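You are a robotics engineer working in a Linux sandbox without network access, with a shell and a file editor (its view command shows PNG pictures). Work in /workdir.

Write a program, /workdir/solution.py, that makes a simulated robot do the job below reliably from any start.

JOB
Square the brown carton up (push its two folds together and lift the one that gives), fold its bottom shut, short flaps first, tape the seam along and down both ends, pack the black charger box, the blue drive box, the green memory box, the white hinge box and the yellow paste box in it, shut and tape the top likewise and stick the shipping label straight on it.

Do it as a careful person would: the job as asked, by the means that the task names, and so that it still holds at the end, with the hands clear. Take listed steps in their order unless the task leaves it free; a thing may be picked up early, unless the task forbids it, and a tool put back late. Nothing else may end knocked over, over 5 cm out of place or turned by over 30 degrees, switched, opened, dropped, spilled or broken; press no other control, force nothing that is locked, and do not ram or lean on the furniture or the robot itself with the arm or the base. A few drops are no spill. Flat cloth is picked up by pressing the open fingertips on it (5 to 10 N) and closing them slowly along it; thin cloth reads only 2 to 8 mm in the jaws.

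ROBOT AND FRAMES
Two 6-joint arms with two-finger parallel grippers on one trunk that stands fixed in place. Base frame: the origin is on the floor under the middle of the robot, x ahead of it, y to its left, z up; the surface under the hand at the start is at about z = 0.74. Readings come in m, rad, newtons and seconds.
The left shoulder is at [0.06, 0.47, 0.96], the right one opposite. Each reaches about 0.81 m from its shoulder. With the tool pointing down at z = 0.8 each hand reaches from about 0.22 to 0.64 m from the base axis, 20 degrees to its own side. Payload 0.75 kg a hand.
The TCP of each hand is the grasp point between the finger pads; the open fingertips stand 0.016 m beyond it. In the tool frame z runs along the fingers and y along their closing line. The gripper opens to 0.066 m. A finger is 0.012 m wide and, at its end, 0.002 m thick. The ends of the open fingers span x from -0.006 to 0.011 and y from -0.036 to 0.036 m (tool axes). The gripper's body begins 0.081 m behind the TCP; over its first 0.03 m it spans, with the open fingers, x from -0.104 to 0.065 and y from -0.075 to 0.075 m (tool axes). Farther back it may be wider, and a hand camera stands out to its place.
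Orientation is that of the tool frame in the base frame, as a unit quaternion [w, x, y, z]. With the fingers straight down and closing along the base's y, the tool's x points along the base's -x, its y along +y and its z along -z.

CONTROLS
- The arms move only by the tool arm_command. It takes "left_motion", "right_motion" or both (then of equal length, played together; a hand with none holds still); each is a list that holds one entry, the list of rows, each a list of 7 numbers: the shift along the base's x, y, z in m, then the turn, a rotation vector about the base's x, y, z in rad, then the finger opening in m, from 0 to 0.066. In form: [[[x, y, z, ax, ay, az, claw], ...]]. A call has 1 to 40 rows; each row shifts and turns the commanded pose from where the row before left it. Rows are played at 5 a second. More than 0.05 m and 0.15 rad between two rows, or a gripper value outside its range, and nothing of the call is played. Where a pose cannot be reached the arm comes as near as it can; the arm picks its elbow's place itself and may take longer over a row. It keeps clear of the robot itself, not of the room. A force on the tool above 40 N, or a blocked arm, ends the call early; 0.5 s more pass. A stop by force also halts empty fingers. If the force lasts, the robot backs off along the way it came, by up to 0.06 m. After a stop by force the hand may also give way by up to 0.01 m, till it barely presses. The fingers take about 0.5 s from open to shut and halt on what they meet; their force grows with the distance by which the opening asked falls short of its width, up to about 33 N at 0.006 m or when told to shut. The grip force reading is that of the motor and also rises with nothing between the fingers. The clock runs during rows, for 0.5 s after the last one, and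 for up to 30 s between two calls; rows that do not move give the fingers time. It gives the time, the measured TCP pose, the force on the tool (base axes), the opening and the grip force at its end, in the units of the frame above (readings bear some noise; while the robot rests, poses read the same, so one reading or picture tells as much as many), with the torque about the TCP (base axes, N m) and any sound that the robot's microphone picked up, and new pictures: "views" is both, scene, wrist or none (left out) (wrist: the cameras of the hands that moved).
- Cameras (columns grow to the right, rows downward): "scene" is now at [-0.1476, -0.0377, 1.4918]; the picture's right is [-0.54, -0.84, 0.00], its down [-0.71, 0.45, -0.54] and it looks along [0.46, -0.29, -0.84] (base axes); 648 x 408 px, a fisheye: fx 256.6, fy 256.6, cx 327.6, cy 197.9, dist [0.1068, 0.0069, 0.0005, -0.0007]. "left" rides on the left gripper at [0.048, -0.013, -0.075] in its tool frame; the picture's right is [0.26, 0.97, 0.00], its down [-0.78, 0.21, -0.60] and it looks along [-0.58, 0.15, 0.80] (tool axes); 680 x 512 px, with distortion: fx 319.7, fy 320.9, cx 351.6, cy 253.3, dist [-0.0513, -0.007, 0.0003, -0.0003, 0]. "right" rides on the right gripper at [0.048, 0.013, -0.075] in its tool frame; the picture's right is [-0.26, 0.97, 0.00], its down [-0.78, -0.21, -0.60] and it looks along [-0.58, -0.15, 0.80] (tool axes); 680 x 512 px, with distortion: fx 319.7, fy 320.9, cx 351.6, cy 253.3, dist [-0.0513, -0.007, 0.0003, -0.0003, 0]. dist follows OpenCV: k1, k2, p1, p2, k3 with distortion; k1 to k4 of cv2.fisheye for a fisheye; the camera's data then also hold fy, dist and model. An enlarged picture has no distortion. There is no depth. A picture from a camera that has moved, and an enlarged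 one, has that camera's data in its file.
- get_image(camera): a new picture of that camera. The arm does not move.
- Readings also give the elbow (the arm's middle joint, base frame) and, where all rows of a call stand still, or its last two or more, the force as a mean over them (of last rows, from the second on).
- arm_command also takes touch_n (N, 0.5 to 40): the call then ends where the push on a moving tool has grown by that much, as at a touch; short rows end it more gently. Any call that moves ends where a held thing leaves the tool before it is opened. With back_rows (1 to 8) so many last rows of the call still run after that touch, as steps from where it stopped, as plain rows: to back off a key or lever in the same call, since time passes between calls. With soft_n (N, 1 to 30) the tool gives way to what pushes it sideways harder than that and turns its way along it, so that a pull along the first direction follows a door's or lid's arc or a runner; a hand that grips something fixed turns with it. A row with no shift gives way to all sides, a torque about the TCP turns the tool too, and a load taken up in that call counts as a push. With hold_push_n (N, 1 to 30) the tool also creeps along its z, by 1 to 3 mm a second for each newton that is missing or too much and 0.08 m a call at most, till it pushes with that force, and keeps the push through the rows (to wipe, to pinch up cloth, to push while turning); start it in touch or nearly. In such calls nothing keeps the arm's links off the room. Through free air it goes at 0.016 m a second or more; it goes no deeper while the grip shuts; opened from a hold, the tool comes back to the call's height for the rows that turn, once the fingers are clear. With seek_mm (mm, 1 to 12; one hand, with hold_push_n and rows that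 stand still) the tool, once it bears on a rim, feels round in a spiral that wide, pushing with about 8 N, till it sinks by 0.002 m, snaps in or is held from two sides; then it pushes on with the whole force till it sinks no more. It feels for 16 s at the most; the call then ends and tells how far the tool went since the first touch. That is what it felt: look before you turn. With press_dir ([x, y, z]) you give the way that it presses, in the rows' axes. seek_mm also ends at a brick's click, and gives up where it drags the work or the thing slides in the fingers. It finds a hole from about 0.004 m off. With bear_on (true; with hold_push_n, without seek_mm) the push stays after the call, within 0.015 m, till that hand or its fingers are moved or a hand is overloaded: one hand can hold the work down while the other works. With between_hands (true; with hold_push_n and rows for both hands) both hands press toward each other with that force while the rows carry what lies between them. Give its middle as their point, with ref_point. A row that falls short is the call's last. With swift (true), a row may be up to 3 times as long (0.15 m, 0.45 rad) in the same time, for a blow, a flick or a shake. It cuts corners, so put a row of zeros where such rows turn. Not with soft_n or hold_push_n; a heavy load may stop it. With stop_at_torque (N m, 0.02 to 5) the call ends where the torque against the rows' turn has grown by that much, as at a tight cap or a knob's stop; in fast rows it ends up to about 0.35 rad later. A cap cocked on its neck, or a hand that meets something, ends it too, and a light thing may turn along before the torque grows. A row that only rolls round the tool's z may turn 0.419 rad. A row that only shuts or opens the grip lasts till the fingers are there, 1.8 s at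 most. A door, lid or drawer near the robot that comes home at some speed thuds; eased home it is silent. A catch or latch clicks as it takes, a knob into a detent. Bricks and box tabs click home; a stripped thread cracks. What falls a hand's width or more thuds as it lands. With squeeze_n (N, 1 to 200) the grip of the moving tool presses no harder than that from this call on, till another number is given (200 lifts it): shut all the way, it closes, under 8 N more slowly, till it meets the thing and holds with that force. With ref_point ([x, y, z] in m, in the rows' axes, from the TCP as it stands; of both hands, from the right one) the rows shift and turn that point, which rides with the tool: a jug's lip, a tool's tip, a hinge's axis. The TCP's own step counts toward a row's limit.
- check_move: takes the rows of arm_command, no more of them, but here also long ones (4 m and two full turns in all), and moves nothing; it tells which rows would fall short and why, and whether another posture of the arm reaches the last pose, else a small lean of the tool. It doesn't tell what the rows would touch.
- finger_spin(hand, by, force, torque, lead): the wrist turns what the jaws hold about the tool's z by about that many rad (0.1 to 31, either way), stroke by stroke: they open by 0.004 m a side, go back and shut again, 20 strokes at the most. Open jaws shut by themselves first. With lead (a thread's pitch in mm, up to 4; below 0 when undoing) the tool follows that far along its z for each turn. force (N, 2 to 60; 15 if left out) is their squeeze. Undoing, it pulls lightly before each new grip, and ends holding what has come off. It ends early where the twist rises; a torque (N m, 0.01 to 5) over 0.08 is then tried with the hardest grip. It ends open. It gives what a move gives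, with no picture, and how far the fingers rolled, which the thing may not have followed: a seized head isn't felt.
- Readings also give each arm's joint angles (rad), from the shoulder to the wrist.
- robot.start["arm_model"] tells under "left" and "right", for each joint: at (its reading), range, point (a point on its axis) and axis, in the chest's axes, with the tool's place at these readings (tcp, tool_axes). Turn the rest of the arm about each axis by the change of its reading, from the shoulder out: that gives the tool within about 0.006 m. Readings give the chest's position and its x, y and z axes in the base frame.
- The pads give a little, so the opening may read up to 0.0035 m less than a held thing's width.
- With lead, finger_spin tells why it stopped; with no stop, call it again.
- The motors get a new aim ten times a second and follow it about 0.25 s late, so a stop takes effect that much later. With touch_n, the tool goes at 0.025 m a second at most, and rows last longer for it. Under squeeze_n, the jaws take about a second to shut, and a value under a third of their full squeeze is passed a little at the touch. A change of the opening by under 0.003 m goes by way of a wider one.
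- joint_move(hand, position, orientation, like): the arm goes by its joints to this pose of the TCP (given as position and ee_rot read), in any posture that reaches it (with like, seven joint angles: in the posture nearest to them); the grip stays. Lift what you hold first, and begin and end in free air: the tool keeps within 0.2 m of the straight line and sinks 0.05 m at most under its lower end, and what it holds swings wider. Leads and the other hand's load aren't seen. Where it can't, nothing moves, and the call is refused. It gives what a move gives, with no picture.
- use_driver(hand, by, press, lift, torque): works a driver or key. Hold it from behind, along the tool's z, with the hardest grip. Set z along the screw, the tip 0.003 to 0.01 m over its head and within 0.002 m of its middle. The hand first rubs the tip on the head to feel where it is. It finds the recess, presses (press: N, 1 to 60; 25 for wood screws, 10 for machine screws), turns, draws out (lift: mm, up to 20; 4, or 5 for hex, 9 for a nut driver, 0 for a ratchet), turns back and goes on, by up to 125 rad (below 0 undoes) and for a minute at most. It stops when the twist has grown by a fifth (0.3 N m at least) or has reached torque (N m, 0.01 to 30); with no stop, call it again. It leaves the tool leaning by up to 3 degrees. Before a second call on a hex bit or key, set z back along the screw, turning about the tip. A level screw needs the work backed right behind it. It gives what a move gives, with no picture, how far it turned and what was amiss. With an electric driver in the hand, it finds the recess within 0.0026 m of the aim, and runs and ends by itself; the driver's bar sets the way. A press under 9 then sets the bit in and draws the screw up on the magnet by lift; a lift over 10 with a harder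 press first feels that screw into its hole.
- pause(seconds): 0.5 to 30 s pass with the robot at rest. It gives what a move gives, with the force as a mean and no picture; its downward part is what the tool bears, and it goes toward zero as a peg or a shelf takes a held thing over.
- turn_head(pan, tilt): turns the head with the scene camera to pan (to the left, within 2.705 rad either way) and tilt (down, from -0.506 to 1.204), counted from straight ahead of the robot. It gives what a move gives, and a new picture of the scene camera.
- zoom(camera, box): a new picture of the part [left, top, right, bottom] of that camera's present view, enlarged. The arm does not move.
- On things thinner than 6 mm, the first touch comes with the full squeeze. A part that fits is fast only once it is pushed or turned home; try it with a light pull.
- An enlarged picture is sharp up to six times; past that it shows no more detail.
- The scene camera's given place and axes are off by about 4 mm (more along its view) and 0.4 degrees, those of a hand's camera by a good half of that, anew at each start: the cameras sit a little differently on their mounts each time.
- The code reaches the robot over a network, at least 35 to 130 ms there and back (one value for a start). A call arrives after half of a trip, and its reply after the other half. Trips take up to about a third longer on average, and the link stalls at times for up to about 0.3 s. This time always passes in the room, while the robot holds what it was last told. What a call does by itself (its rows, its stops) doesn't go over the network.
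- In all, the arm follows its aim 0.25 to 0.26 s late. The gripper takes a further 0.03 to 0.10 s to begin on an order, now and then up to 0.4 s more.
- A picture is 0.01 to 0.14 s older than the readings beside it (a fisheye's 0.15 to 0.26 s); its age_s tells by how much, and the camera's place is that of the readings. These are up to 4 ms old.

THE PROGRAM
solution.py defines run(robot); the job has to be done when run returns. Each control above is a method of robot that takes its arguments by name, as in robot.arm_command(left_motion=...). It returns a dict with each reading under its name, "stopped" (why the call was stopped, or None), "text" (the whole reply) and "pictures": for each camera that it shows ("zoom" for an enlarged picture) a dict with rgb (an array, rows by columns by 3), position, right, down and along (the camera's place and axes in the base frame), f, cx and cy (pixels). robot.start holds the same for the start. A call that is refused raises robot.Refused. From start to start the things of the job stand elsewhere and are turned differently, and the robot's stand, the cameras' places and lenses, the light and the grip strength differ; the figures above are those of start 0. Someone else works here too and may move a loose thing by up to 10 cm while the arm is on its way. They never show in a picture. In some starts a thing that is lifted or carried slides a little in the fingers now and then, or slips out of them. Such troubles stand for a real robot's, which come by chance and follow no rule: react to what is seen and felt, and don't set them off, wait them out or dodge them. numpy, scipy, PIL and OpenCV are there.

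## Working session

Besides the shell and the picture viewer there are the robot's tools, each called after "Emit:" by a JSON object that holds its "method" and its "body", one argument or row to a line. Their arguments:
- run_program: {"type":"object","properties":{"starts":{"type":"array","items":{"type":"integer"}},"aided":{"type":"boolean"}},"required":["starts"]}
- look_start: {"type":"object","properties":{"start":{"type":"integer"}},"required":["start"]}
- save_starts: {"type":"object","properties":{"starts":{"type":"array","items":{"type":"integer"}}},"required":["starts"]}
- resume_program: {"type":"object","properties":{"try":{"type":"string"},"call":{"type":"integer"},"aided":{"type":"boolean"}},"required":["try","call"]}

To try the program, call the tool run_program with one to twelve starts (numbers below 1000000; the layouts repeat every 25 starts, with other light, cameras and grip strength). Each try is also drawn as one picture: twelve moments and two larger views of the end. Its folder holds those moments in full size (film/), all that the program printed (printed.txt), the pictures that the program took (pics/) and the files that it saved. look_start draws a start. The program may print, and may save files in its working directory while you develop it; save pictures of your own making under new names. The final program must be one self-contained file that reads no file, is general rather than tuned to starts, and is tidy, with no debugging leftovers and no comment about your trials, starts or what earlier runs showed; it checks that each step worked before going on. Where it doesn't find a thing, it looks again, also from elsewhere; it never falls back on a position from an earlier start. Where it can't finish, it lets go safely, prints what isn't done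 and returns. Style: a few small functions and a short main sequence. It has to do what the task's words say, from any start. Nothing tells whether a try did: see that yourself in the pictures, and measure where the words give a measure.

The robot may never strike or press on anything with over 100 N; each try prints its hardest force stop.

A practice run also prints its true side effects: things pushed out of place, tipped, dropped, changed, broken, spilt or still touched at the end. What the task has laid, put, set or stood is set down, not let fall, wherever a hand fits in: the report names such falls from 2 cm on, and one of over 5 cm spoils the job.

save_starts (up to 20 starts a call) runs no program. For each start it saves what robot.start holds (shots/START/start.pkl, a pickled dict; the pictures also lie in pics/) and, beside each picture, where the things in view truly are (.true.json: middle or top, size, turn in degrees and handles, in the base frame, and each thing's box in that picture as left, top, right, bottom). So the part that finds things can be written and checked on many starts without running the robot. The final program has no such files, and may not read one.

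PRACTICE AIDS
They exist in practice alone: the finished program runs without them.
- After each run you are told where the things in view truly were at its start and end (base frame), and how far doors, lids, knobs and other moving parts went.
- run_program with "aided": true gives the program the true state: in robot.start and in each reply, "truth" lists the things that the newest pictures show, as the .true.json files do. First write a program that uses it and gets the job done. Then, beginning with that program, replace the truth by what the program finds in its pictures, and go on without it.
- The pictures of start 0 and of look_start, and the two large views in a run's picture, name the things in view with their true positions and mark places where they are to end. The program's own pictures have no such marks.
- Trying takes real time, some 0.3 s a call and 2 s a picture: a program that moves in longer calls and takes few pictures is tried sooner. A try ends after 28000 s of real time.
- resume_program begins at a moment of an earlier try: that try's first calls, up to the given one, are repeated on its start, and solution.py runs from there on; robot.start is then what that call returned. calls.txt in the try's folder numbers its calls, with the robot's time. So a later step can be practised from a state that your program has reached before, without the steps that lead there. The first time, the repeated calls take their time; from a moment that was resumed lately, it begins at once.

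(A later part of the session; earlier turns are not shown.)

```bash
cd /workdir && cat src/60_carton.py
```

```text
# ---------------------------------------------------------------- squaring, tumbling and folding the carton

def slanted(tilt, toward, closing):
    """Tool axes that point down, and by so many degrees toward a level direction."""
    return aim(np.sin(tilt * DEG) * toward - np.cos(tilt * DEG) * Z, closing)


def at_left_fold(flat, tilt, swing, roll, along, out=0.0, up=0.0):
    axes = turn(swing * DEG * Z) @ slanted(tilt, -Y, roll * Y)
    return flat @ fingertips([along, LENGTH / 2 + out, up], axes, roll * 0.002)


def at_right_fold(flat, tilt, swing, roll, along, angle=2, out=0.0, up=0.0):
    """The pose with one finger on the right fold, the wall under it raised to an angle."""
    wall, normal = turn(-angle * DEG * X) @ -Y, turn(-angle * DEG * X) @ Z
    inset = np.interp(angle, [30, 90], [0, 1]) * (CARD * normal + np.interp(angle, [90, 135], [0.004, 0.009]) * wall)
    point = [along, -LENGTH / 2, 0.0027 + up] + (BREADTH + out) * wall - inset
    return flat @ fingertips(point, turn(swing * DEG * Z) @ slanted(tilt, Y, roll * Y), -roll * 0.015)


def spots_near(frame, spread, counts):
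    """Level frames within a spread of shifts along x and y and of turns, the nearest first."""
    steps = lattice(np.negative(spread), spread, counts)
    return [shifted(frame, [x, y, 0]) @ level(0, 0, 0, angle) for x, y, angle in
            steps[np.argsort(np.linalg.norm(steps * [1, 1, 0.2], axis=1), kind="stable")]]


def reach(arm, points):
    return np.linalg.norm((points - arm.shoulder)[..., :2], axis=-1)


def plan_drag(rig, arm, frames, points, opening):
    """Two fingertips bear on one of some points of a thing and take it through frames; the hand leans as far as its reach needs."""
    def run(extra, swing, point):
        way, turns = place(frames, point), bearing(frames[:, :3, 0])
        towards = [heading(bearing(way.mean(0) - arm.shoulder) + swing * DEG + angle - turns.mean()) for angle in turns]
        poses = [fingertips(at + 0.003 * toward, slanted(np.interp(reach(arm, at), [0.55, 0.66, 0.77], [0, 28, 58]) + extra,
                                                         toward, np.cross(Z, toward))) for at, toward in zip(way, towards)]
        push = 3.2 * unit(way[-1] - way[0]) - 8 * Z
        return ([shifted(poses[0], 0.05 * Z), poses[0]] + [Aim(target, None, push) for target in poses]
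                + [Aim(poses[-1], None, 0 * Z), shifted(poses[-1], 0.05 * Z)])

    search = functools.partial(rig.plan, arm, run, opening, touch=("table", "carton") * (rig.world["carton"].lean == FLAT), point=points)
    plan = search(extra=(5, -2, 15, 28), swing=(0, 18, -18, 36, -36, 60, -60, 90, -90))
    if -0.3 < plan.score < 0.12:
        return search(extra=plan.choice["extra"] + np.array([0, -3, 3, -6]), swing=plan.choice["swing"] + np.array([0, 6, -6, 12, -12]))
    return plan


def between(begin, end, count):
    return nudged(begin, np.linspace(np.zeros(6), gap(begin, end), count))


def plan_flat_slide(rig, flat):
    """Both hands bear on the flat carton and take it along to a new frame."""
    carton = rig.world["carton"]
    frames = between(carton.frame, flat, 5)
    yield rig.sweep(place(frames[4:] @ inverse(carton.frame) @ carton.body, carton.skin))
    for arm, across in zip(rig.arms, (0.06, -0.23)):
        yield plan_drag(rig, arm, frames, [[along, across, 0.011] for along in (0, -0.02)], 0.03)


def plan_squaring(rig, flat, slide, alongs):
    """Both hands bear on the folds, so far along each; the standing tube is slid to the right to have room to lean."""
    slid, first = flat @ pose(-slide * Y), 90 - rig.world["carton"].lean

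    def left_run(**grasp):
        return [at_left_fold(flat, **grasp, out=out, up=up) for out, up in ((0.02, 0.09), (0.01, 0.012), (0, 0.002), (-slide, 0.002))]

    def right_run(**grasp):
        return ([at_right_fold(flat, **grasp, angle=first, out=0.008, up=up) for up in (0.09, 0)]
                + [at_right_fold(frame, **grasp, angle=angle) for frame, angle in ((flat, first), (flat, 45), (flat, 80), (slid, 80), (slid, 135))])

    yield rig.sweep([place(tube.body, tube.skin) for tube in (Carton(slid), Carton(slid, lean=-47))])
    common = dict(touch=("table", "carton"), roll=(1, -1), swing=(0, 12, -12, 24, -24))
    yield rig.plan(rig.left, left_run, 0.0, tilt=(36, 42, 30, 46), along=alongs[:1], **common)
    yield rig.plan(rig.right, right_run, 0.03, tilt=(22, 17), along=alongs[1:], **common)


def choose_squaring(rig, dragging):
    """Where the flat carton is to lie, how far the tube slides, and where along the folds the hands bear."""
    flat, slides = rig.world["carton"].frame, (0, 0.04, 0.08)
    alongs = [(0, 0), (0, -0.018), (-0.018, 0), (0, 0.018), (-0.018, -0.035), (-0.035, -0.018), (-0.035, 0), (0, 0.035), (0, -0.035)]
    hands = [[0, 0.18, 0.08], [0, 0.23, 0.04], [0, -0.31, 0.03], [0, -0.39, 0.08]]
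    roomier = [spot for spot in spots_near(flat, (0.06, 0.08, 48 * DEG), (5, 7, 9))[1:] * dragging
               if abs(bearing(spot[:3, 0])) < 25 * DEG and rig.room(place(spot, hands), ("table", "carton", *BOXES)).min() > 0.02]
    options = itertools.chain(itertools.product([flat], slides, alongs), itertools.product(roomier, slides, alongs[:2]))

    def plans_for(option):
        yield from plan_squaring(rig, *option)
        yield from plan_tumble(rig, Carton(option[0] @ pose(-option[1] * Y)))
        if option[0] is not flat:
            yield from plan_flat_slide(rig, option[0])

    return make_room(rig, list(options), plans_for)


def feel_surface(rig, poses):
    """Touch what lies under each hand at these poses; tell how much higher than reckoned it is."""
    rig.move({arm: [shifted(low, 0.009 * Z)] for arm, low in poses.items()}, speed=0.12, rest=0, gently=True)
    free = poses
    for depth in (0.001, 0.004, 0.007):
        if free:
            rig.move({arm: [shifted(low, -depth * Z)] for arm, low in free.items()}, speed=0.011, rest=2)
        free = {arm: low for arm, low in free.items() if arm.pose[2, 3] < arm.goal[2, 3] + 0.0025}
    return [arm.pose[2, 3] - low[2, 3] for arm, low in poses.items()]


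def drag(rig, plans):
    """Play runs in which the fingertips come down on a thing and take it along."""
    lifts = feel_surface(rig, {plan.arm: plan.run[1].pose for plan in plans})
    rig.play([displaced(plan, pose((lift - 0.001) * Z)) for plan, lift in zip(plans, lifts)], np.s_[2:], speed=0.07, spin=0.3)


def feel_table(rig, carton, left, right):
    """Touch the table beside the folds with both hands; tell how much higher than reckoned it is."""
    for out in (0, 0.007):
        poses = {rig.left: at_left_fold(carton.frame, **left, out=0.01 + out)}
        if carton.lean == FLAT:
            poses[rig.right] = at_right_fold(carton.frame, **right, out=0.008 + out, up=-0.009)
        lifts = feel_surface(rig, poses)
        if max(lifts) < 0.0048:
            return (lifts + [0])[:2]
        rig.move({arm: [shifted(arm.pose, 0.012 * Z)] for arm in poses}, speed=0.05)
    raise Failed("the fingers come down on the carton")


def raise_fold(rig, carton, slide, left, right):
    """Push the two folds together, lift the right one till the walls stand, and slide the tube to the right."""
    flat, first, lifts = carton.frame, 90 - carton.lean, feel_table(rig, carton, left, right)

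    def stage(angle, slid=0.0, bearing_down=12, shove=0):
        frame, wall = flat @ pose(-slid * Y), turn(-angle * DEG * X) @ -Y
        push = -np.interp(angle, [15, 40], [16, bearing_down]) * wall + 4 * min(angle / 52, 1) * np.cross(wall, X)
        push[0] = push[1] * (left["along"] - right["along"]) / (LENGTH - BREADTH * wall[1])
        counter = -push * [1, 1, 0] * np.interp(angle, [50, 80], [1, 0.3]) - shove * Y - np.interp(angle, [30, 60], [5, 0]) * Z
        return (Aim(at_left_fold(shifted(frame, lifts[0] * Z), **left, up=np.interp(angle, [30, 60], [0, 0.002])), None, flat[:3, :3] @ counter),
                Aim(at_right_fold(shifted(frame, lifts[1] * Z), **right, angle=angle), None, flat[:3, :3] @ push))

    def play(stages, speed=0.06):
        """Tell how far the right hand has given way along the carton."""
        rig.move(dict(zip(rig.arms, zip(*stages))), speed=speed, rest=2)
        note("opening", gap(rig.right.goal, rig.right.pose)[:3] @ flat[:3, :3] * 1000)
        return gap(rig.right.pose, rig.right.goal)[:3] @ flat[:3, 1]

    touch = [(shifted(arm.goal, (aim.pose - arm.goal)[2, 3] * Z), aim.pose, aim) for arm, aim in zip(rig.arms, stage(first))]
    if play(zip(*touch), 0.03) < -0.012:
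        raise Failed("a finger has slipped over its fold")
    if first < 35 and play(map(stage, range(first + 3, 38, 5))) > 0.013:
        play(map(stage, range(32, first - 1, -5)))
        raise Failed("the carton comes up flat")
    play(map(stage, range(max(first, 40), 81, 5)))
    slid = 0.0
    for _ in range(3):
        if slid < slide - 0.008:
            with contextlib.suppress(Failed):
                play([stage(80, slid, 3, 3), stage(80, slid + 0.005, 3, 6), stage(80, slide, 3, 6), stage(80, slide, 3, 4), stage(80, slide)], 0.035)
            slid = min(slide, gap(rig.left.pose, stage(80)[0].pose)[:3] @ flat[:3, 1] + 0.006)
    carton.frame, carton.lean = flat @ pose(-slid * Y), 0
    rig.move({rig.left: [Aim(at_left_fold(carton.frame, **left, out=out, up=up), None, 0 * Z)
                         for out, up in ((0.005, 0.004), (0.03, 0.12), (0.16 + slid, 0.22))]})


def set_creases(rig, flat, grasp, seconds):
    """Fold the tube well past square and hold it there, so that it springs back to square."""
    def stage(angle, force, out=0.0):
        push = force * (np.interp(angle, [90, 125], [0.35, 0]) * Y - Z)
        return Aim(at_right_fold(flat, **grasp, angle=angle, out=out), None, flat[:3, :3] @ push)

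    rig.move({rig.right: [stage(angle, 11) for angle in range(85, 136, 5)]}, speed=0.1)
    rig.call("pause", seconds=seconds)
    rig.move({rig.right: [stage(angle, 4) for angle in range(130, 89, -5)] + [stage(84, 0), stage(78, 0, 0.035)]}, speed=0.12)


def square_up(rig, carton):
    locate(rig, "carton")
    locate(rig, "tape gun")
    flat, slide, alongs = choose_squaring(rig, carton.lean == FLAT)
    if flat is not carton.frame:
        drag(rig, approach(rig, "carton", list(plan_flat_slide(rig, flat))[1:], close=False))
        carton.frame = flat
        locate(rig, "carton")
        flat, slide, alongs = choose_squaring(rig, False)
    plans = approach(rig, "carton", list(plan_squaring(rig, flat, slide, alongs))[1:], close=False)
    try:
        raise_fold(rig, carton, slide, *(plan.choice for plan in plans))
        set_creases(rig, carton.frame, plans[1].choice, 16)
    except Failed:
        back_off(rig)
    park(rig, *rig.arms)
    find_lean(rig, carton)
    if carton.lean:
        raise Failed("the carton does not stand square")


def plan_clasp(rig, carton, spot, quarters):
    """Both hands' runs that clasp the carton by its end walls and bring it to a spot, with a quarter turn or none.

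    The left hand's open fingers turn it; the right hand's shut fingers are its pivot."""
    begin, end = carton.middle, Carton(spot, carton.tumbles + quarters).middle
    above = [shifted(frame, quarters * (TABLE + 0.215 - frame[2, 3]) * Z) for frame in (begin, end)]
    # On the table it goes sideways first, away from the tape gun.
    ease = 1 if quarters else np.array([2, 0.6, 1, 1, 1, 2])
    # Each stage: where the carton's middle is, how far it has turned, the squeeze, and how far off the fingers are.
    stages = ([(shifted(begin, 0.04 * Z), 0, 0, 0.045), (begin, 0, 0, 0.02), (begin, 0, 1, 0), (begin, 0, 7, 0)]
              + [(nudged(above[0], gap(*above) * share ** ease), share, 7, 0) for share in np.linspace(0, 1, 7)]
              + [(shifted(end, quarters * 0.02 * Z), 1, 7, 0), (end, 1, 7, 0), (end, 1, 0, 0), (end, 1, 0, 0.025),
                 (shifted(end, 0.04 * Z), 1, 0, 0.04)])
    grasp = (0.02 * Z, 0 * Z, 0.02 * Z, -0.015 * X)[carton.tumbles]
    spins = [turn((share if quarters else 1) * np.pi / 2 * Y) for _, share, _, _ in stages]

    def clasp(side, axes):
        return [Aim(frame @ fingertips(spin @ grasp + side * (BODY[1] + off) * Y, axes(spin, share)), None, -side * force * frame[:3, 1])
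                for (frame, share, force, off), spin in zip(stages, spins)]

    def pivot(lean, round_):
        return clasp(-1, lambda spin, share: turn(round_ * DEG * Y) @ slanted(90 - lean, Y, -X))

    def turner(first, last):
        return clasp(1, lambda spin, share: spin @ aim(heading((first + (last - first) * share - 90) * DEG), Z))

    skin = place(inverse(carton.middle) @ carton.body, carton.skin)
    yield rig.sweep([place(frame @ pose(0 * Z, spin if quarters else np.eye(3)), skin) for (frame, *_), spin in zip(stages[5:-3], spins[5:])])
    plan = None
    for arm, run, opening, choices in ((rig.right, pivot, 0.0, dict(lean=(35, 43, 25, 52, 60), round_=(-45, -20, -70, 0, -95))),
                                       (rig.left, turner, 0.06, dict(first=(25, 12, 38, 0, -15), last=(30, 42, 18, 5)))):
        with rig.supposing({"carton": None}):
            plan = rig.plan(arm, run, opening, beside=plan, **choices)
        yield plan


def plan_tumble(rig, carton):
    return itertools.islice(plan_clasp(rig, carton, carton.frame, 1), 1, None)


def move_carton(rig, carton, tumbles, spots, plans_there):
    """Take the carton, with a quarter turn if it lacks one, to the first of some spots at which the next work can be done."""
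    quarters = tumbles - carton.tumbles
    arrived = lambda spot: Carton(spot, tumbles) if quarters else carton.but(frame=spot)
    park(rig, *rig.arms)
    locate(rig, "carton")

    def plans_for(spot):
        yield from plan_clasp(rig, carton, spot, quarters)
        yield from plans_there(rig, arrived(spot))

    try:
        spot = make_room(rig, [spot for spot in spots if inside_zone(rig, place(spot, block(0, BODY))).min() > -0.02], plans_for)
    except Failed:
        if quarters:
            move_carton(rig, carton, carton.tumbles, work_spots(), plan_tumble)
        raise
    plans, expected = approach(rig, "carton", list(plan_clasp(rig, carton, spot, quarters))[1:], close=False), arrived(spot)
    try:
        for part, speed in ((np.s_[1:2], 0.15), (np.s_[2:4], 0.04), (np.s_[4:-4], 0.06 + 0.08 * quarters),
                            (np.s_[-4:-2], 0.04), (np.s_[-2:], 0.1)):
            rig.play(plans, part, speed=speed)
        rig.world["carton"] = expected
    except Failed:
        back_off(rig)
    park(rig, *rig.arms)
    if not find_carton(rig, expected, carton):
        raise Failed("the carton did not come along")
    carton.frame, rig.world["carton"] = expected.frame, expected if quarters else carton


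def work_spots():
    """Where the right arm can take the tape gun along the seam: the carton lies about on a circle round its shoulder."""
    return spots_near(level(0.4, -0.22, TABLE, 33 * DEG), (0.08, 0.12, 12 * DEG), (9, 9, 3))


def make_ready(rig, carton, plans_there, spots=None):
    """Look at the carton, and slide it to a better spot if the next work cannot be done where it is."""
    locate(rig, "carton")
    if not sound(plans_there(rig, carton), 0.01):
        move_carton(rig, carton, carton.tumbles, spots or work_spots(), plans_there)


def on_flap(hinge, outward, angle, reach, off=0.0):
    """A point on the outer face of a flap that is folded by an angle, and that face's normal."""
    along = Z * np.cos(angle * DEG) - outward * np.sin(angle * DEG)
    normal = outward * np.cos(angle * DEG) + Z * np.sin(angle * DEG)
    return hinge + reach * along + (CARD + off) * normal, normal


def plan_pair(rig, carton, run, opening, **choices):
    """Plans for both hands on the carton's flaps, the right one first."""
    plan = parked(rig.left)
    for arm in rig.arms[::-1]:
        with rig.supposing({"carton": carton}):
            plan = rig.plan(arm, lambda **choice: run(arm, **choice), opening, touch=("carton",), beside=plan, **choices)
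        yield plan


def plan_short_flaps(rig, carton):
    """The open jaws straddle the end walls, and fold the short flaps so far in that they spring back to level."""
    lid = carton.lid

    def run(arm, tilt, lean, roll):
        outward = arm.side * Y
        axes = slanted(tilt, -outward, roll * outward) @ turn(lean * DEG * Y)

        def at(fold, force, off=0.0):
            point, normal = on_flap(outward * LENGTH / 2 - CARD * Z, outward, fold, 0.05, off + 0.002 * (fold < 60))
            return Aim(lid @ fingertips(point, axes, -roll * OPEN / 2), None, -force * lid[:3, :3] @ normal)

        return ([shifted(at(0, 0, 0.04).pose, 0.03 * Z), at(0, 0, 0.012)]
                + [at(fold, np.interp(fold, [0, 30, 150], [0, 2, 6.5])) for fold in np.linspace(0, 149, 11)]
                + [at(fold, force) for fold, force in ((125, 3), (105, 1), (85, 0))] + [at(85, 0).pose @ pose(-0.15 * Z)])

    return plan_pair(rig, carton.but(flaps=-0.09), run, OPEN, tilt=(24, 28), lean=(0, 12, -12), roll=(1, -1))


def fold_short_flaps(rig, carton):
    make_ready(rig, carton, plan_short_flaps)
    plans = approach(rig, "carton", list(plan_short_flaps(rig, carton)), close=False)
    rig.play(plans, np.s_[1:2])
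    rig.play(plans, np.s_[2:-4], speed=0.05)
    rig.call("pause", seconds=20)
    snap(rig, "short", block(carton.lid[:3, 3], [0.14, 0.16, 0.1]))
    rig.play(plans, np.s_[-4:], speed=0.08)
    park(rig, *rig.arms)
    carton.short_flaps_in = True
    locate(rig, "carton")
    if min(find_folds(rig, carton, (1, 3))) < 60:
        raise Failed("a short flap still stands")


def plan_long_flaps(rig, carton):
    """Both long flaps are folded down at once, the left hand on the far one."""
    lid = carton.lid

    def run(arm, tilt, swing):
        outward = arm.side * X
        toward = heading(swing * DEG - (np.pi / 2 + 0.35 if arm is rig.left else 0))
        axes = slanted(tilt, toward, np.cross(Z, toward))

        def at(fold, force, off=0.0):
            point, normal = on_flap(outward * BREADTH / 2 + 0.075 * Y, outward, fold, 0.068, off + 0.003)
            return Aim(lid @ fingertips(point, axes), None, -force * lid[:3, :3] @ normal)

        return ([shifted(at(0, 0, 0.025).pose, 0.04 * Z), at(0, 0, 0.012)]
                + [at(fold, fold / 13) for fold in range(0, 91, 15)] + [at(70, 2), at(50, 0), at(45, 0, 0.01).pose @ pose(-0.07 * Z)])

    return plan_pair(rig, carton.but(flaps=0.0), run, 0.0, tilt=(42, 35, 52, 62), swing=(0, 20, 40))


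def fold_long_flaps(rig, carton):
    """They spring back half way."""
    make_ready(rig, carton, plan_long_flaps)
    plans = approach(rig, "carton", list(plan_long_flaps(rig, carton)), close=False)
    rig.play(plans, np.s_[1:2])
    rig.play(plans, np.s_[2:-3], speed=0.05)
    rig.call("pause", seconds=8)
    snap(rig, "long", block(carton.lid[:3, 3], [0.14, 0.16, 0.1]))
    rig.play(plans, np.s_[-3:], speed=0.08)
    carton.flaps = AJAR
    park(rig, *rig.arms)
    locate(rig, "carton")
    if min(find_folds(rig, carton, (0, 2))) < 35:
        carton.flaps = FLAP
        raise Failed("a long flap still stands")
```

```bash
cd /workdir && cat src/65_pack.py
```

```text
# ---------------------------------------------------------------- moving and packing the boxes

# The gripper fits between the long flaps only if it leans toward its small camera.
LEAN = 20
FLOOR = TABLE + 2 * CARD
STACK = {"black charger box": 0.0, "white hinge box": 0.036, "yellow paste box": 0.064}
ENDS = {"blue drive box": -1, "green memory box": 1}


def box_grasp(box, tilt):
    """The tool's pose in a box's frame, with the fingers on its long sides."""
    return fingertips([0.005, 0, max(0.005, 2 * box.half[2] - 0.026) - box.half[2]], slanted(tilt, X, Y))


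def jaws_for(box):
    return min(OPEN, 2 * box.half[1] + 0.02)


def inside_zone(rig, points):
    """How far points lie within the stretch of table that the job's things took up at first."""
    return np.minimum(points[..., :2] - rig.zone[0], rig.zone[1] - points[..., :2]).min(-1)


def free_places(rig, box, wanted, count=8):
    """Some free places on the table for a box's middle, well apart and the nearest first, of those that are wanted."""
    places = lattice([0.2, -0.6, box.half[2] + TABLE], [0.73, 0.5, 0], (36, 74, 1))
    places = places[wanted(places) & (inside_zone(rig, places) > 0.03)]
    places = places[rig.room(places, ["table"]) > box.half[1] + 0.02]
    places, found = places[np.argsort(np.linalg.norm(places - box.middle, axis=1))], []
    while len(places) and len(found) < count:
        found.append(places[0])
        places = places[np.linalg.norm(places - places[0], axis=1) > 0.04]
    return found


def slides_free(rig, box, goal):
    """Whether a box keeps off all else as it slides straight to a goal."""
    rim = lattice(-box.half * [1, 1, 0], box.half * [1, 1, 0], (5, 3, 1))
    room = rig.room(place(between(box.frame, goal, 16), rim), ["table"]).min(1)
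    return room[-1] > 0.009 and room.min() > min(0.009, room[0] - 0.002)


def plan_pick(rig, arm, box, tilts):
    def run(tilt, end):
        grasp = box.frame @ level(0, 0, 0, end) @ box_grasp(box, tilt)
        return [shifted(grasp, 0.075 * Z), grasp, shifted(grasp, 0.075 * Z)]

    return rig.plan(arm, run, jaws_for(box), touch=("table",), tilt=tilts, end=(0, np.pi))


def plan_inside(rig, arm, carton, opening, poses):
    """A run inside the open carton, given for a hand that points away from the robot, or the same turned about."""
    def run(way):
        return [carton.frame @ level(0, 0, 0, way) @ target for target in poses(np.cos(way))]

    with rig.supposing({"carton": carton.but(hollow=True)}):
        return rig.plan(arm, run, opening, touch=("table", "carton"), way=(0, np.pi))


def plan_stow(rig, arm, carton, name, box):
    def poses(sign):
        low = pose([0.011, 0.02 * sign * ENDS.get(name, 0), FLOOR - TABLE + STACK.get(name, 0) + box.half[2]]) @ box_grasp(box, LEAN)
        high = shifted(low, [0.003, -low[1, 3] / 2, 0.245 - low[2, 3]])
        return [high, shifted(low, [0, 0, 0.02]), low, high]

    return plan_inside(rig, arm, carton, jaws_for(box), poses)


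def drags(rig, box, wanted):
    """Steps (plans, the box afterward) that drag a box to a wanted place; the tight ones come last."""
    tight = []
    worth_while = lambda places: wanted(places) & (np.linalg.norm(places - box.middle, axis=1) > 0.015)
    for spot, arm in itertools.product(free_places(rig, box, worth_while), rig.arms):
        moved = Solid(pose(spot, box.frame[:3, :3]), box.half, box.look)
        if max(reach(arm, spot), reach(arm, box.middle)) < 0.8 and slides_free(rig, box, moved.frame):
            near_end = np.sign((arm.shoulder - box.middle) @ box.frame[:3, 0]) * X
            # The fingers bear behind its middle, so that it does not tip forward.
            behind = 0.33 * box.half[1] * unit(box.middle - spot) @ box.frame[:3, 1] * Y
            points = [inset * near_end + share * behind + box.half[2] * Z for inset, share in
                      ((0, 1), (0.015, 1), (box.half[0] - 0.018, 1), (0, 0), (-0.015, 0), (box.half[0] - 0.013, 0))]
            plan = plan_drag(rig, arm, between(box.frame, moved.frame, 2), points, min(0.024, 2 * box.half[1] - 0.016))
            if sound([plan]):
                yield [plan], moved
            elif sound([plan], 0.04):
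                tight.append(([plan], moved))
    yield from tight


def carries(rig, box, wanted, facing):
    """Steps that carry a box to a wanted place, and leave it pointing at a shoulder or half way between both."""
    for arm in rig.arms:
        for tilt in (LEAN, 8, 40) * bool(reach(arm, box.middle) < 0.73):
            take = plan_pick(rig, arm, box, (tilt,))
            for spot in free_places(rig, box, lambda places: wanted(places) & (reach(arm, places) < 0.68)) * sound([take]):
                for origin in (facing.shoulder, (facing.shoulder + arm.shoulder) / 2, arm.shoulder):
                    moved = Solid(level(*spot, bearing(spot - origin)), box.half, box.look)
                    if rig.room(moved.corners, ["table"]).min() > 0.012:
                        put = plan_pick(rig, arm, moved, (tilt,))
                        if sound([put]):
                            yield [take, put], moved


def side_steps(rig, box):
    """Drags to anywhere near."""
    for shortest in (0.02, 0.04, 0.08):
        yield from drags(rig, box, lambda places: np.linalg.norm(places - box.middle, axis=1) > shortest)


def topples(rig, name, box):
    """Drags across a box that lies on its side, which lay it flat again."""
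    for plans, moved in drags(rig, box, lambda places: np.abs((places - box.middle) @ box.frame[:3, 1]) > 0.04):
        flat = new_box(name)
        flat.frame = shifted(moved.frame, (flat.half[2] - box.half[2]) * Z)
        yield plans, flat


def move_aside(rig, name, points):
    """Take a box out of the way of these points, or to where that can be done."""
    locate(rig, name)
    box = rig.world[name]
    low = spatial.cKDTree(points[points[:, 2] < TABLE + 2 * box.half[2] + 0.02, :2])

    def last_steps(box):
        for margin, farthest in ((box.half[0] + 0.015, 0.66), (box.half[1] + 0.015, 0.74)):
            wanted = lambda places: ((low.query(places[:, :2])[0] > margin)
                                     & (np.minimum(*(reach(arm, places) for arm in rig.arms)) < farthest))
            steps = itertools.chain(drags(rig, box, wanted), *(carries(rig, box, wanted, arm) for arm in rig.arms[::-1]))
            yield from (step for step in steps if step[1].distance(points).min() > 0.01)

    with rig.supposing({name: None}):
        last_but_one = (step for step in itertools.islice(side_steps(rig, box), 5) if any(last_steps(step[1])))
        step = next(itertools.chain(last_steps(box), last_but_one), None)
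    note("aside", name, step and step[1].middle)
    if step:
        take_step(rig, name, *step)


def make_room(rig, options, plans_for):
    """The first option with room for its plans; if there is none, the boxes are taken out of the way of one."""
    boxes = [name for name in BOXES if name in rig.world]
    score, option = best_option(options, plans_for, 60 if boxes else 300)
    if score < 0.2 and boxes:
        with rig.supposing(dict.fromkeys(boxes)):
            hope, wish = best_option(options, plans_for, 300)
            points = np.vstack([plan.points for plan in plans_for(wish)]) if hope > score + 0.05 else None
        if points is not None:
            for name in boxes * 3:
                if rig.world[name].distance(points).min() < 0.007:
                    persist(rig, move_aside, name, points)
            score, option = best_option([wish] + options, plans_for)
    note("room", score)
    if option is None:
        raise Failed("the arms have no room to work")
    return option


def next_step(rig, carton, name):
    """The first step of the shortest way to get a box into the carton."""
    box = rig.world[name]
    with rig.supposing({name: None}):
        stows = [plan for plan in (plan_stow(rig, arm, carton, name, box) for arm in rig.arms[::-1]) if sound([plan])]

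        def last_steps(box):
            for stow in stows:
                if reach(stow.arm, box.middle) < 0.67:
                    take = plan_pick(rig, stow.arm, box, (LEAN,))
                    if sound([take]):
                        yield [take, stow], None

        def within(arm, distance):
            return lambda places: (reach(arm, places) < distance) & (carton.distance(places) > 0.08)

        def last_but_one(box):
            for stow in stows:
                for step in itertools.chain(drags(rig, box, within(stow.arm, 0.6)), drags(rig, box, within(stow.arm, 0.555)),
                                            carries(rig, box, within(stow.arm, 0.62), stow.arm)):
                    if any(last_steps(step[1])):
                        yield step

        def steps_nearer(box):
            for distance, arm in itertools.product((0.55, 0.58, 0.61, 0.64, 0.67, 0.7), rig.arms[::-1] * bool(stows)):
                if distance < min(reach(each, box.middle) for each in rig.arms) - 0.015:
                    yield from drags(rig, box, within(arm, distance))

        def earlier_steps():
            tried, ways = [box.middle], [(None, box)]
            for first, there in itertools.islice(ways, 12):
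                for step in itertools.chain(itertools.islice(steps_nearer(there), 8), side_steps(rig, there)):
                    if np.linalg.norm(tried - step[1].middle, axis=1).min() > 0.012:
                        if any(last_but_one(step[1])):
                            yield first or step
                        tried.append(step[1].middle)
                        ways.append((first or step, step[1]))

        if box.half[2] > box.half[1]:
            return next(topples(rig, name, box), None)
        return next(itertools.chain(last_steps(box), last_but_one(box), earlier_steps(), steps_nearer(box)), None)


def step_in_a_squeeze(rig, carton, name):
    """A step that passes close by the feeder, or else a drag for which the carton is first slid out of the way."""
    box, feeder = rig.world[name], rig.world["label feeder"]
    with rig.supposing({"label feeder": Solid(feeder.frame, feeder.half - 0.007)}):
        step = next_step(rig, carton, name)
    if step:
        return step
    with rig.supposing({name: None, "carton": carton.but(flaps=-0.09)}):
        step = next(drags(rig, box, lambda places: np.minimum(*(reach(arm, places) for arm in rig.arms)) < 0.7), None)
    if not step:
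        raise Failed(f"the {name} cannot be got hold of")
    (plan,), moved = step

    def room_left(rig, there):
        yield Sweep(min(there.distance(plan.points).min() - 0.04, there.distance(moved.corners).min() - 0.01) / 0.025, plan.points[:0])

    move_carton(rig, carton, 3, spots_near(carton.frame, (0.1, 0.26, 0), (9, 21, 1)), room_left)
    return step


def set_down(rig, box, plan):
    """A box that touches down early, or slips out on its last way down, is where it belongs."""
    arm, stowing = plan.arm, len(plan.run) > 3
    rig.enter(plan)
    if not arm.holds:
        raise Slipped("a box has slipped out")
    if stowing:
        (plan,) = approach(rig, "carton", [plan], close=False)
    try:
        if stowing:
            rig.play([plan], np.s_[1:-2], speed=0.1, rest=0)
        rig.play([plan], np.s_[-2:-1], speed=0.06, rest=2, gently=True)
    except Failed:
        if arm.holds and arm.pose[2, 3] > plan.run[-2].pose[2, 3] + 0.015:
            rig.move({arm: plan.run[:1]}, speed=0.1)
            raise
    arm.carry()
    rig.grip(arm, min(OPEN, 2 * box.half[1] + 0.011))


def carry_box(rig, name, take, put):
    """Pick a box up and set it down; after trouble it is put back, unless it has slipped out."""
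    arm, box = take.arm, rig.world[name]
    rig.play([take], np.s_[1:2], speed=0.1, rest=2, gently=True)
    rig.grip(arm, 2 * box.half[1] - 0.008)
    if abs(arm.width - 2 * box.half[1] + 0.002) > 0.0045:
        raise Failed(f"the {name} is not between the fingers")
    hold = inverse(box.frame) @ arm.goal
    arm.carry(place(inverse(arm.goal), box.corners), arm.goal[2, :3], 1.0)
    del rig.world[name]
    try:
        rig.play([take], np.s_[2:], speed=0.1)
        set_down(rig, box, put)
    except Failed:
        if arm.holds:
            set_down(rig, box, take)
        lose(rig, arm, name, box, hold)
        raise


def take_step(rig, name, plans, moved):
    """Drag or carry a box to where it is to be moved, or else into the carton."""
    box, (first,) = rig.world[name], approach(rig, name, plans[:1])
    if len(plans) == 1:
        drag(rig, [first])
    else:
        carry_box(rig, name, first, plans[1])
        rig.play(plans[1:], np.s_[-1:], speed=0.12)
    if not moved:
        snap(rig, "stowed", arm=first.arm)
        return
    rig.world[name] = moved
    try:
        locate(rig, name, [first.arm])
    except Failed:
        rig.world[name] = box
        raise
    park(rig, first.arm)


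def packing_spots(rig):
    """Square to the table, and the nearer to the right shoulder the better."""
    return sorted(spots_near(level(0.4, -0.26, TABLE, 0), (0.1, 0.14, 0), (11, 13, 1)), key=lambda spot: reach(rig.right, spot[:3, 3]))


def plan_stowing(rig, carton):
    """The right hand can work all over the open carton's floor."""
    return (plan_stow(rig, rig.right, carton, name, new_box(name)) for name in ENDS)


def pack_box(rig, carton, name):
    for _ in range(9):
        if name not in rig.world or carton.distance(rig.world[name].middle) < -0.01:
            rig.world.pop(name, None)
            return
        park(rig, *rig.arms)
        make_ready(rig, carton, plan_stowing, packing_spots(rig))
        locate(rig, name)
        take_step(rig, name, *next_step(rig, carton, name) or step_in_a_squeeze(rig, carton, name))
    raise Failed(f"the {name} does not come within reach")


def plan_push(rig, arm, carton, name):
    """One finger pushes a box on to its end wall, out of the way of the short flap."""
    def poses(sign):
        def at(along, up, roll=0):
            side = sign * ENDS[name]
            return fingertips([0.016, side * along, FLOOR - TABLE + up], turn(side * roll * DEG * X) @ slanted(LEAN, X, Y))

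        last = LENGTH / 2 - BOXES[name][1] - OPEN / 2 - 0.003
        return [at(-0.01, 0.22), at(-0.02, 0.035), at(-0.02, 0.005), at(0, 0.005), at(last, 0.005, 9), at(0, 0.01), at(0, 0.22)]

    return plan_inside(rig, arm, carton, 0.0, poses)


def push_to_end(rig, carton, name):
    arms = sorted(rig.arms[::-1], key=lambda arm: -np.abs(arm.plan - PARKED).max().round(1))
    plan = plan_push(rig, arms[0], carton, name)
    if not sound([plan]):
        park(rig, arms[0])
        plan = max(plan, plan_push(rig, arms[1], carton, name), key=lambda plan: plan.score)
    (plan,) = approach(rig, "carton", [plan], close=False)
    rig.play([plan], np.s_[1:2], speed=0.12, rest=0)
    rig.move({plan.arm: [plan.run[2], plan.run[3]._replace(opening=0.02), plan.run[4]._replace(opening=OPEN)]}, speed=0.035, rest=3)
    rig.play([plan], np.s_[5:], speed=0.12)


def plan_packing(rig, carton):
    """The carton can be packed, and be slid on afterward."""
    yield from plan_stowing(rig, carton)
    with rig.supposing(dict.fromkeys(BOXES)):
        plans = list(plan_clasp(rig, carton, carton.frame, 0))
    yield from plans
```

```bash
cd /workdir && cat src/70_tape.py src/75_label.py
```

```text
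# ---------------------------------------------------------------- taping

# The tool's pose on the lying gun's handle, and how far the gun then droops till its handle rests on the gripper.
GUN_GRASP = fingertips([-0.062, -0.015, 0.002], aim(-Z, -Y))
DROOP = 42 * DEG
GUN_HOLD = pose([-0.0625, -0.014, 0.007], turn([5.3 * DEG, -DROOP, -1 * DEG]) @ GUN_GRASP[:3, :3])
# How far the gun twists between the pads per N m that pries them.
PRYING = 5 * DEG
WALL, TOP = BODY[1] + ROLLER_RADIUS, CARD + ROLLER_RADIUS
# A stroke of the roller in the lid's frame: its push, its way through the air, and the stops that it rolls through.
# A place is y, z and the gun's lean in degrees. The stops lie so close that the tape spans a stretch where it does not take.
Stroke = collections.namedtuple("Stroke", "push way stops")
UP_THE_END = Stroke(5.5 * Y, [(-0.19, -0.02, 30), (-0.16, -0.036, 38)], [(-WALL, -0.04, 38), (-WALL, -0.006, 38)])
ONTO_THE_TOP = Stroke(-9 * Z, [(-WALL - 0.003, 0.016, 36), (-0.133, 0.032, 30), (-0.106, 0.03, 12)], [(-0.106, TOP, 8), (-0.07, TOP, 4)])
ALONG = Stroke(-9 * Z, [], [(y, TOP, -8 - 130 * y) for y in np.linspace(-0.047, 0.116, 6)])
DOWN_THE_END = Stroke(-5.5 * Y, [(0.118, TOP + 0.005, -26), (0.13, TOP + 0.005, -44), (0.145, 0.012, -56)],
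                      [(WALL, -0.013, -60), (WALL, -0.05, -60)])
CUT = [(0.144, -0.05, -57), (0.148, -0.058, -46), (0.17, -0.054, -28), (0.185, 0.06, -28)]


def gun_pose(lid, y, z, lean):
    """The gun's frame with its roller over the seam, a little beyond its line as the gun slips only toward the robot."""
    return lid @ pose([0.003, y, z], turn(lean * DEG * X) @ np.c_[-Z, -Y, -X]) @ pose(-ROLLER)


def take_hold(arm, hold):
    """Note that the hand has the gun, with the tool at this pose in the gun's frame."""
    arm.hold = hold
    arm.carry(place(inverse(hold), GUN_OUTLINE), hold[2, :3], GUN_WEIGHT, place(inverse(hold), ROLL), place(inverse(hold), ROLLER))


def plan_gun_grasp(rig):
    grasp = rig.world["tape gun"].frame @ GUN_GRASP
    run = lambda twist: [shifted(grasp, up * Z) @ level(0, 0, 0, twist * DEG) for up in (0.1, 0, 0.22)]
    return rig.plan(rig.right, run, 0.045, touch=("tape gun", "table"), twist=(0, 4, -4, 8, -8))


def take_gun(rig):
    """It is lifted with a light grip, so that it droops. It belongs where it is taken from, unless it came there by slipping out."""
    locate(rig, "tape gun")
    arm, gun, plans = rig.right, rig.world["tape gun"], approach(rig, "tape gun", [plan_gun_grasp(rig)])
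    rig.play(plans, np.s_[1:2], speed=0.1, rest=2, gently=True)
    rig.grip(arm, 0, squeeze=22)
    if abs(arm.width - 0.02) > 0.006:
        raise Failed("the tape gun's handle is not between the fingers")
    take_hold(arm, GUN_HOLD)
    if gun.returned and not gun.at_home:
        gun.home = gun.frame
    rig.gun, gun.returned = rig.world.pop("tape gun"), False
    rig.play(plans, np.s_[2:], speed=0.1, rest=3)
    rig.grip(arm, 0)


def plan_gun_return(rig, home):
    """The gun's head is set on the table, which turns it level between the fingers."""
    arm, foot = rig.right, ROLLER * [1, 0, 0] + 0.01 * X
    grips = np.linspace(GUN_HOLD[:3, 3], GUN_GRASP[:3, 3] + 0.002 * Z, 7) + (arm.hold - GUN_HOLD)[:3, 3] * [1, 1, 0]

    def run(twist, aside):
        lowered = [home @ level(0, aside, 0, twist * DEG) @ pose(foot + turn(droop * Y) @ (grip - foot), GUN_GRASP[:3, :3])
                   for droop, grip in zip(np.linspace(DROOP, 0, 7), grips)]
        return [shifted(lowered[0], 0.06 * Z)] + lowered

    arm.carried, outline = arm.carried[:0], arm.carried
    with rig.supposing({"tape gun": None}):
        plan = rig.plan(arm, run, 0.022, touch=("table",), twist=(0, 5, -5, 10, -10, 15, -15), aside=(0, -0.012))
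    arm.carried = outline
    return plan


def put_gun_back(rig):
    """Lay the gun where it belongs, and see that it lies there."""
    arm, gun = rig.right, rig.gun
    if not len(arm.carried):
        take_gun(rig)
    if arm.holds:
        plan = plan_gun_return(rig, gun.home)
        rig.enter(plan)
        with contextlib.suppress(Failed):
            rig.play([plan], np.s_[1:], speed=0.06, rest=2)
    lose(rig, arm, "tape gun", gun, arm.hold if arm.pose[2, 3] > TABLE + 0.05 else GUN_GRASP)
    rig.grip(arm, 0.045)
    rig.move({arm: [shifted(arm.goal, 0.12 * Z)]})
    park(rig, *rig.arms)
    locate(rig, "tape gun")
    gun.returned = gun.at_home
    if not gun.returned:
        raise Failed("the tape gun does not lie where it belongs")


def plan_over(rig, arm, carton, run, opening, **options):
    """A plan for work on the shut carton with the gun off the table."""
    with rig.supposing({"carton": carton.but(flaps=CARD), "tape gun": None}):
        return rig.plan(arm, run, opening, touch=("carton",), **options)


def plan_roller(rig, carton, way, push=0 * Z, offset=0 * Z, **options):
    def aim_for(stop):
        gun, force = gun_pose(carton.lid @ pose(offset), *stop), carton.lid[:3, :3] @ push
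        tool = gun @ rig.right.hold
        roller, roll = place(gun, [ROLLER, ROLL]) - tool[:3, 3]
        prying = (np.cross(roller, force) + np.cross(roll, GUN_WEIGHT * Z)) @ tool[:3, 2]
        return Aim(tool @ level(0, 0, 0, PRYING * prying), None, force)

    return plan_over(rig, rig.right, carton, lambda: map(aim_for, way), 0.022, beside=parked(rig.left), **options)


def places_of(*strokes):
    return [each for stroke in strokes for each in stroke.way + stroke.stops]


def plan_hold_shut(rig, carton, beside):
    """The left hand's open fingers come down on both long flaps."""
    lid = carton.lid

    def run(tilt, along):
        at = lambda up, force: Aim(lid @ fingertips([0, along, up], slanted(tilt, -Y, X)), None, -force * Z)
        return [at(0.085, 0), at(0.05, 0), at(0.03, 6), at(0.005, 23), at(0.005, 0), at(0.06, 0)]

    return plan_over(rig, rig.left, carton, run, OPEN, beside=beside, tilt=(45, 38, 52), along=(0.06, 0.08))


def plan_hold_down(rig, carton, beside):
    """The left hand's shut fingers bear on the far flap, beside the gun's way; the nearer its middle, the less the carton turns."""
    lid = carton.lid

    def run(tilt, swing, across, along, roll):
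        toward = heading((swing - 90) * DEG)
        axes = slanted(tilt, toward, np.cross(Z, toward)) @ turn(roll * DEG * Z)
        at = lambda up, force: Aim(lid @ fingertips([across, along, up], axes), None, -force * Z)
        return [at(0.05, 0), at(0.006, 0), at(0.005, 26), at(0.005, 0), at(0.05, 0)]

    search = functools.partial(plan_over, rig, rig.left, carton, run, 0.0, beside=beside, tilt=(45, 35, 55),
                               swing=(-30, -15, -45, -60, 0), roll=(0, 90, -90))
    plan = search(across=(0.06,), along=(0.06, 0.07))
    return plan if sound([plan], 0.2) else search(across=(0.055, 0.065, 0.075), along=(0.06, 0.08, 0.1))


def plan_taping(rig, carton):
    first, second = places_of(UP_THE_END, ONTO_THE_TOP), places_of(ALONG, DOWN_THE_END) + CUT
    yield plan_roller(rig, carton, first + second)
    yield plan_hold_shut(rig, carton, plan_roller(rig, carton, first))
    yield plan_hold_down(rig, carton, plan_roller(rig, carton, second))


def plan_gun_work(rig, carton):
    """All that the arms do to take the gun, tape the carton and lay the gun back."""
    with rig.supposing({"carton": carton}):
        grasp = plan_gun_grasp(rig)
    yield grasp
    take_hold(rig.right, GUN_HOLD)
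    plans = list(plan_taping(rig, carton))
    with rig.supposing({"carton": carton.but(flaps=CARD)}):
        plans.append(plan_gun_return(rig, rig.world["tape gun"].frame))
    rig.right.carry()
    yield from plans


def plan_closing(rig, carton):
    """All that the arms do to shut and tape the upper flaps."""
    return itertools.chain(plan_long_flaps(rig, carton), plan_short_flaps(rig, carton), plan_gun_work(rig, carton))


def roll(rig, carton, way, push=0 * Z, offset=0 * Z):
    """Take the roller along a way while the left hand braces the carton against it; tell whether tape was heard to run."""
    plan = plan_roller(rig, carton, way, push, offset, onward=True)
    if plan.score < -0.1:
        raise Failed("the tape gun cannot follow the seam")
    brace = Aim(push=rig.left.push * Z - 0.7 * push[1] * carton.lid[:3, 1])
    rig.heard = ""
    rig.move({rig.right: plan.run, rig.left: [brace] * len(way)}, speed=0.035 if push.any() else 0.06, spin=0.4)
    probe(rig, carton)
    return "rip" in rig.heard


def sunk(arm, push):
    """How far the roller has gone beyond its aim, as a shift in the axes in which its push is given."""
    return unit(push) * np.clip(place(arm.pose - arm.goal, arm.contact) @ unit(arm.push), 0, 0.005)


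def land(rig, carton, stroke, stop):
    """Set the roller on at a stop, harder and deeper and then to either side, till the tape takes.

    Gives the push and the offset with which to roll on."""
    clear = -0.007 * unit(stroke.push)
    for aside in np.outer((0, 0.007, -0.007), X):
        roll(rig, carton, [stop], offset=aside + clear)
        locate(rig, "carton")
        if stroke is not UP_THE_END:
            find_hold(rig, 3.5 * DEG)
        roll(rig, carton, [stop], offset=aside + clear / 2)
        offset = aside
        for share in (1, 1.2, 1.4, 1.6):
            taken = roll(rig, carton, [stop], share * stroke.push, offset)
            offset = offset + sunk(rig.right, stroke.push)
            if taken:
                return (share + 0.1) * stroke.push, offset
        roll(rig, carton, [stop], offset=aside + clear)
    note("no rip at", stop)
    return 1.3 * stroke.push, 0 * Z


def lay_tape(rig, carton, stroke):
    """Roll through a stroke's stops, and land anew wherever the tape has not come along."""
    if stroke.way:
        roll(rig, carton, stroke.way)
    push, offset = land(rig, carton, stroke, stroke.stops[0])
    for stop in stroke.stops[1:]:
        if roll(rig, carton, [stop], push, offset):
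            offset = offset + sunk(rig.right, push)
        else:
            push, offset = land(rig, carton, stroke, stop)


def lay_strip(rig, carton):
    """Roll one strip up the right end wall, along the seam and down the left end wall, and cut it."""
    first, shut, _ = plan_taping(rig, carton)
    first, shut = approach(rig, "carton", [first, shut], close=False)
    find_hold(rig, 0.8 * DEG)
    rig.play([shut], np.s_[1:4], speed=0.05, rest=2)
    carton.flaps = CARD
    lay_tape(rig, carton, UP_THE_END)
    lay_tape(rig, carton, ONTO_THE_TOP)
    roll(rig, carton, ONTO_THE_TOP.stops[-1:], offset=0.005 * Z)
    rig.play([shut], np.s_[4:], speed=0.1)
    down = plan_hold_down(rig, carton, plan_roller(rig, carton, places_of(ALONG, DOWN_THE_END) + CUT, onward=True))
    rig.enter(down)
    rig.play([down], np.s_[1:3], speed=0.05)
    lay_tape(rig, carton, ALONG)
    lay_tape(rig, carton, DOWN_THE_END)
    roll(rig, carton, CUT)
    rig.play([down], np.s_[3:], speed=0.1)


def seam_views(rig, carton):
    """Pictures of the top by the head, and of each end wall by a hand."""
    yield rig.survey(carton.corners)
    for arm in rig.arms:
        wall = place(carton.lid, [0, arm.side * BODY[1], -0.01])
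        square = wrap(bearing(-arm.side * carton.lid[:3, 1]) - bearing(wall - arm.shoulder)) / DEG
        plan = plan_lookout(rig, arm, wall, square + np.array([0, -20, 20, -40, 40]))
        if sound([plan]):
            yield glance(rig, plan)


def bare_places(carton, views):
    """Those places along the seam, and down to 3 cm on the end walls, that are no more orange than the card beside them."""
    places = np.array([[0, y, CARD] for y in np.linspace(-0.11, 0.11, 12)]
                      + [[0, side * BODY[1], -depth] for side in (-1, 1) for depth in (0.015, 0.031)])
    normals = np.where(places[:, 2:] > 0, Z, np.sign(places) * Y) @ carton.lid[:3, :3].T
    across = place(carton.lid, places[:, None] + np.outer((-0.036, -0.012, 0.012, 0.036), X))
    orange = np.full(len(places), np.nan)
    for view in views:
        _, red, yellow = np.einsum("pkt,k->tp", view.tones_at(view.pixels(across)), [-0.5, 0.5, 0.5, -0.5])
        faced = (unit(view.eye - across[:, 1]) * normals).sum(1) > 0.25
        orange = np.fmax(orange, np.where(faced, red + np.maximum(yellow, 0) / 2, np.nan))
    note("orange", np.round(orange * 100))
    return places[orange < 0.1]


def tape_seam(rig, carton):
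    make_ready(rig, carton, plan_gun_work)
    try:
        take_gun(rig)
        locate(rig, "carton")
        lay_strip(rig, carton)
    except Failed:
        carton.flaps = AJAR
        back_off(rig)
        raise
    finally:
        if "tape gun" not in rig.world:
            persist(rig, put_gun_back)
    locate(rig, "carton")
    views = list(seam_views(rig, carton))
    keep("tape", dict(carton=carton, views=[pack_view(v) for v in views]))
    if len(bare_places(carton, views)):
        raise Failed("the tape has a gap or a short end")


# ---------------------------------------------------------------- the label

PINCH = 0.014


def label_grasp(tilt, roll):
    """The tool's pose in the label's frame, whose x runs from the free end."""
    return fingertips([PINCH - LABEL[0], 0, 0], slanted(90 - tilt, X, roll * Z))


def plan_peel(rig, label):
    def run(tilt, roll):
        grasp = label_grasp(tilt, roll)
        return [label @ shifted(grasp, shift) for shift in ([-0.04, 0, 0.035], [-0.022, 0, 0.002], 0 * Z, [-0.01, 0, 0.02], [0, 0, 0.06], [-0.01, 0, 0.14])]

    return rig.plan(rig.left, run, 0.022, touch=("label feeder",), tilt=(25, 32), roll=(1, -1))


def label_place(carton):
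    """The label's frame on the near half of the top, as the board shows it."""
    return carton.lid @ level(-0.032, 0, CARD, -np.pi / 2)


def plan_lay(rig, carton, grasp):
    """The label's far end touches first; the hand then sinks on an arc about it, and at last slips out from under it."""
    free = 2 * LABEL[0] - PINCH

    def run():
        arc = [[free - np.sqrt(free ** 2 - min(up, 0.05) ** 2), 0, up] for up in (0.09, 0.05, 0.035, 0.02, 0.01, 0.0035)]
        away = [[0, 0, 0.008], [-0.03, 0, 0.008], [-0.06, 0, 0.07]]
        return [label_place(carton) @ shifted(grasp, shift) for shift in arc + away]

    return plan_over(rig, rig.left, carton, run, 0.01)


def plan_labelling(rig, carton):
    label = rig.world["label feeder"].frame @ pose(LABEL_SEAT)
    with rig.supposing({"carton": carton}):
        peel = plan_peel(rig, label)
    return peel, plan_lay(rig, carton, label_grasp(**peel.choice))


def plan_rub(rig, carton, opening, stops, **options):
    """The right hand's two fingertips go along the label: stops of (along, up, push)."""
    def run(tilt, end):
        axes = level(0, 0, 0, end)[:3, :3] @ slanted(tilt, X, Y)
        return [Aim(label_place(carton) @ fingertips([along, 0, up], axes), None, -push * Z) for along, up, push in stops]

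    return plan_over(rig, rig.right, carton, run, opening, tilt=(0, -15, 15, -30, 30), end=(0, np.pi), **options)


def find_label(rig, carton):
    """A sighting of the label about where it belongs on the carton."""
    locate(rig, "carton")
    look = Look([(Solid(pose(), LABEL), "white")], 0.01)
    seen = look.fit([rig.survey(carton.corners)], label_place(carton), [0.012, 0.012, 0, 0, 0, 0.1])
    note("label", seen.share, gap(label_place(carton), seen.frame))
    return seen


def peel_label(rig):
    """Pinch the label's free end and draw it up off the feeder; it then hangs from the fingers at a slant."""
    arm = rig.left
    locate(rig, "label feeder")
    (plan,) = approach(rig, "label feeder", [plan_peel(rig, rig.world["label feeder"].frame @ pose(LABEL_SEAT))], close=False)
    rig.play([plan], np.s_[1:3], speed=0.04, rest=2)
    rig.grip(arm, 0)
    arm.hold = label_grasp(**plan.choice)
    hanging = inverse(arm.hold) @ turned(np.eye(4), 28 * DEG * Y, place(arm.hold, TIP * Z))
    rig.play([plan], np.s_[3:], speed=0.04)
    arm.carry(place(hanging, lattice(-LABEL, LABEL, (8, 6, 1))))


def hover_label(rig, carton):
    """Bring the label over its place, see that it is in the fingers, and give the plan to lay it."""
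    arm = rig.left
    locate(rig, "carton")
    outline, arm.carried = arm.carried, arm.carried[:0]
    lay = plan_lay(rig, carton, arm.hold)
    arm.carried = outline
    (lay,) = approach(rig, "carton", [lay], close=False)
    arm.carry()
    points = place(arm.pose, outline)
    white = tinted(tones_of(rig.survey(points), points), *TINTS["white"])
    note("label in hand", np.nanmean(white))
    snap(rig, "label", block(carton.lid[:3, 3], [0.1, 0.12, 0.04]))
    snap(rig, "labelw", arm=arm)
    if np.nansum(white) < 0.12 * np.isfinite(white).sum():
        raise Failed("the label is not between the fingers")
    return lay


def lay_label(rig, carton, lay):
    """The right hand holds the label's far half down while the left one lets go."""
    rig.play([lay], np.s_[1:6], speed=0.03)
    press = plan_rub(rig, carton, 0.04, [(0.035, 0.06, 0), (0.035, 0.002, 0), (0.035, 0, 5), (0.035, 0, 0), (0.035, 0.05, 0)])
    rig.enter(press)
    rig.play([press], np.s_[1:3], speed=0.05)
    rig.move({rig.left: [lay.run[6]._replace(opening=0.009)]}, speed=0.01, rest=3)
    rig.play([lay], np.s_[7:8], speed=0.02)
    rig.play([lay], np.s_[8:], speed=0.08)
    rig.play([press], np.s_[3:], speed=0.08)
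    park(rig, *rig.arms)


def stick_label(rig, carton):
    if not len(rig.left.carried):
        if find_label(rig, carton).share > 0.45:
            return
        make_ready(rig, carton, plan_labelling)
        peel_label(rig)
    lay_label(rig, carton, hover_label(rig, carton))
    if not sure(find_label(rig, carton)):
        raise Failed("the label does not lie on the carton")


def rub_label(rig, carton):
    """Press the label on all over, and see that it lies straight."""
    stops = [stop for along in (0.045, 0.015, -0.015, -0.045) for stop in ((along, 0.012, 0), (along, 0, 6), (along, 0.012, 0))]
    for opening in (0.062, 0.02):
        plan = plan_rub(rig, carton, opening, [(0.045, 0.04, 0)] + stops + [(-0.045, 0.04, 0)])
        rig.play(approach(rig, "carton", [plan], close=False), np.s_[1:], speed=0.05)
    park(rig, rig.right)
    seen = find_label(rig, carton)
    if not sure(seen) or abs(gap(label_place(carton), seen.frame)[5]) > 8 * DEG:
        raise Failed("the label does not lie straight")
```

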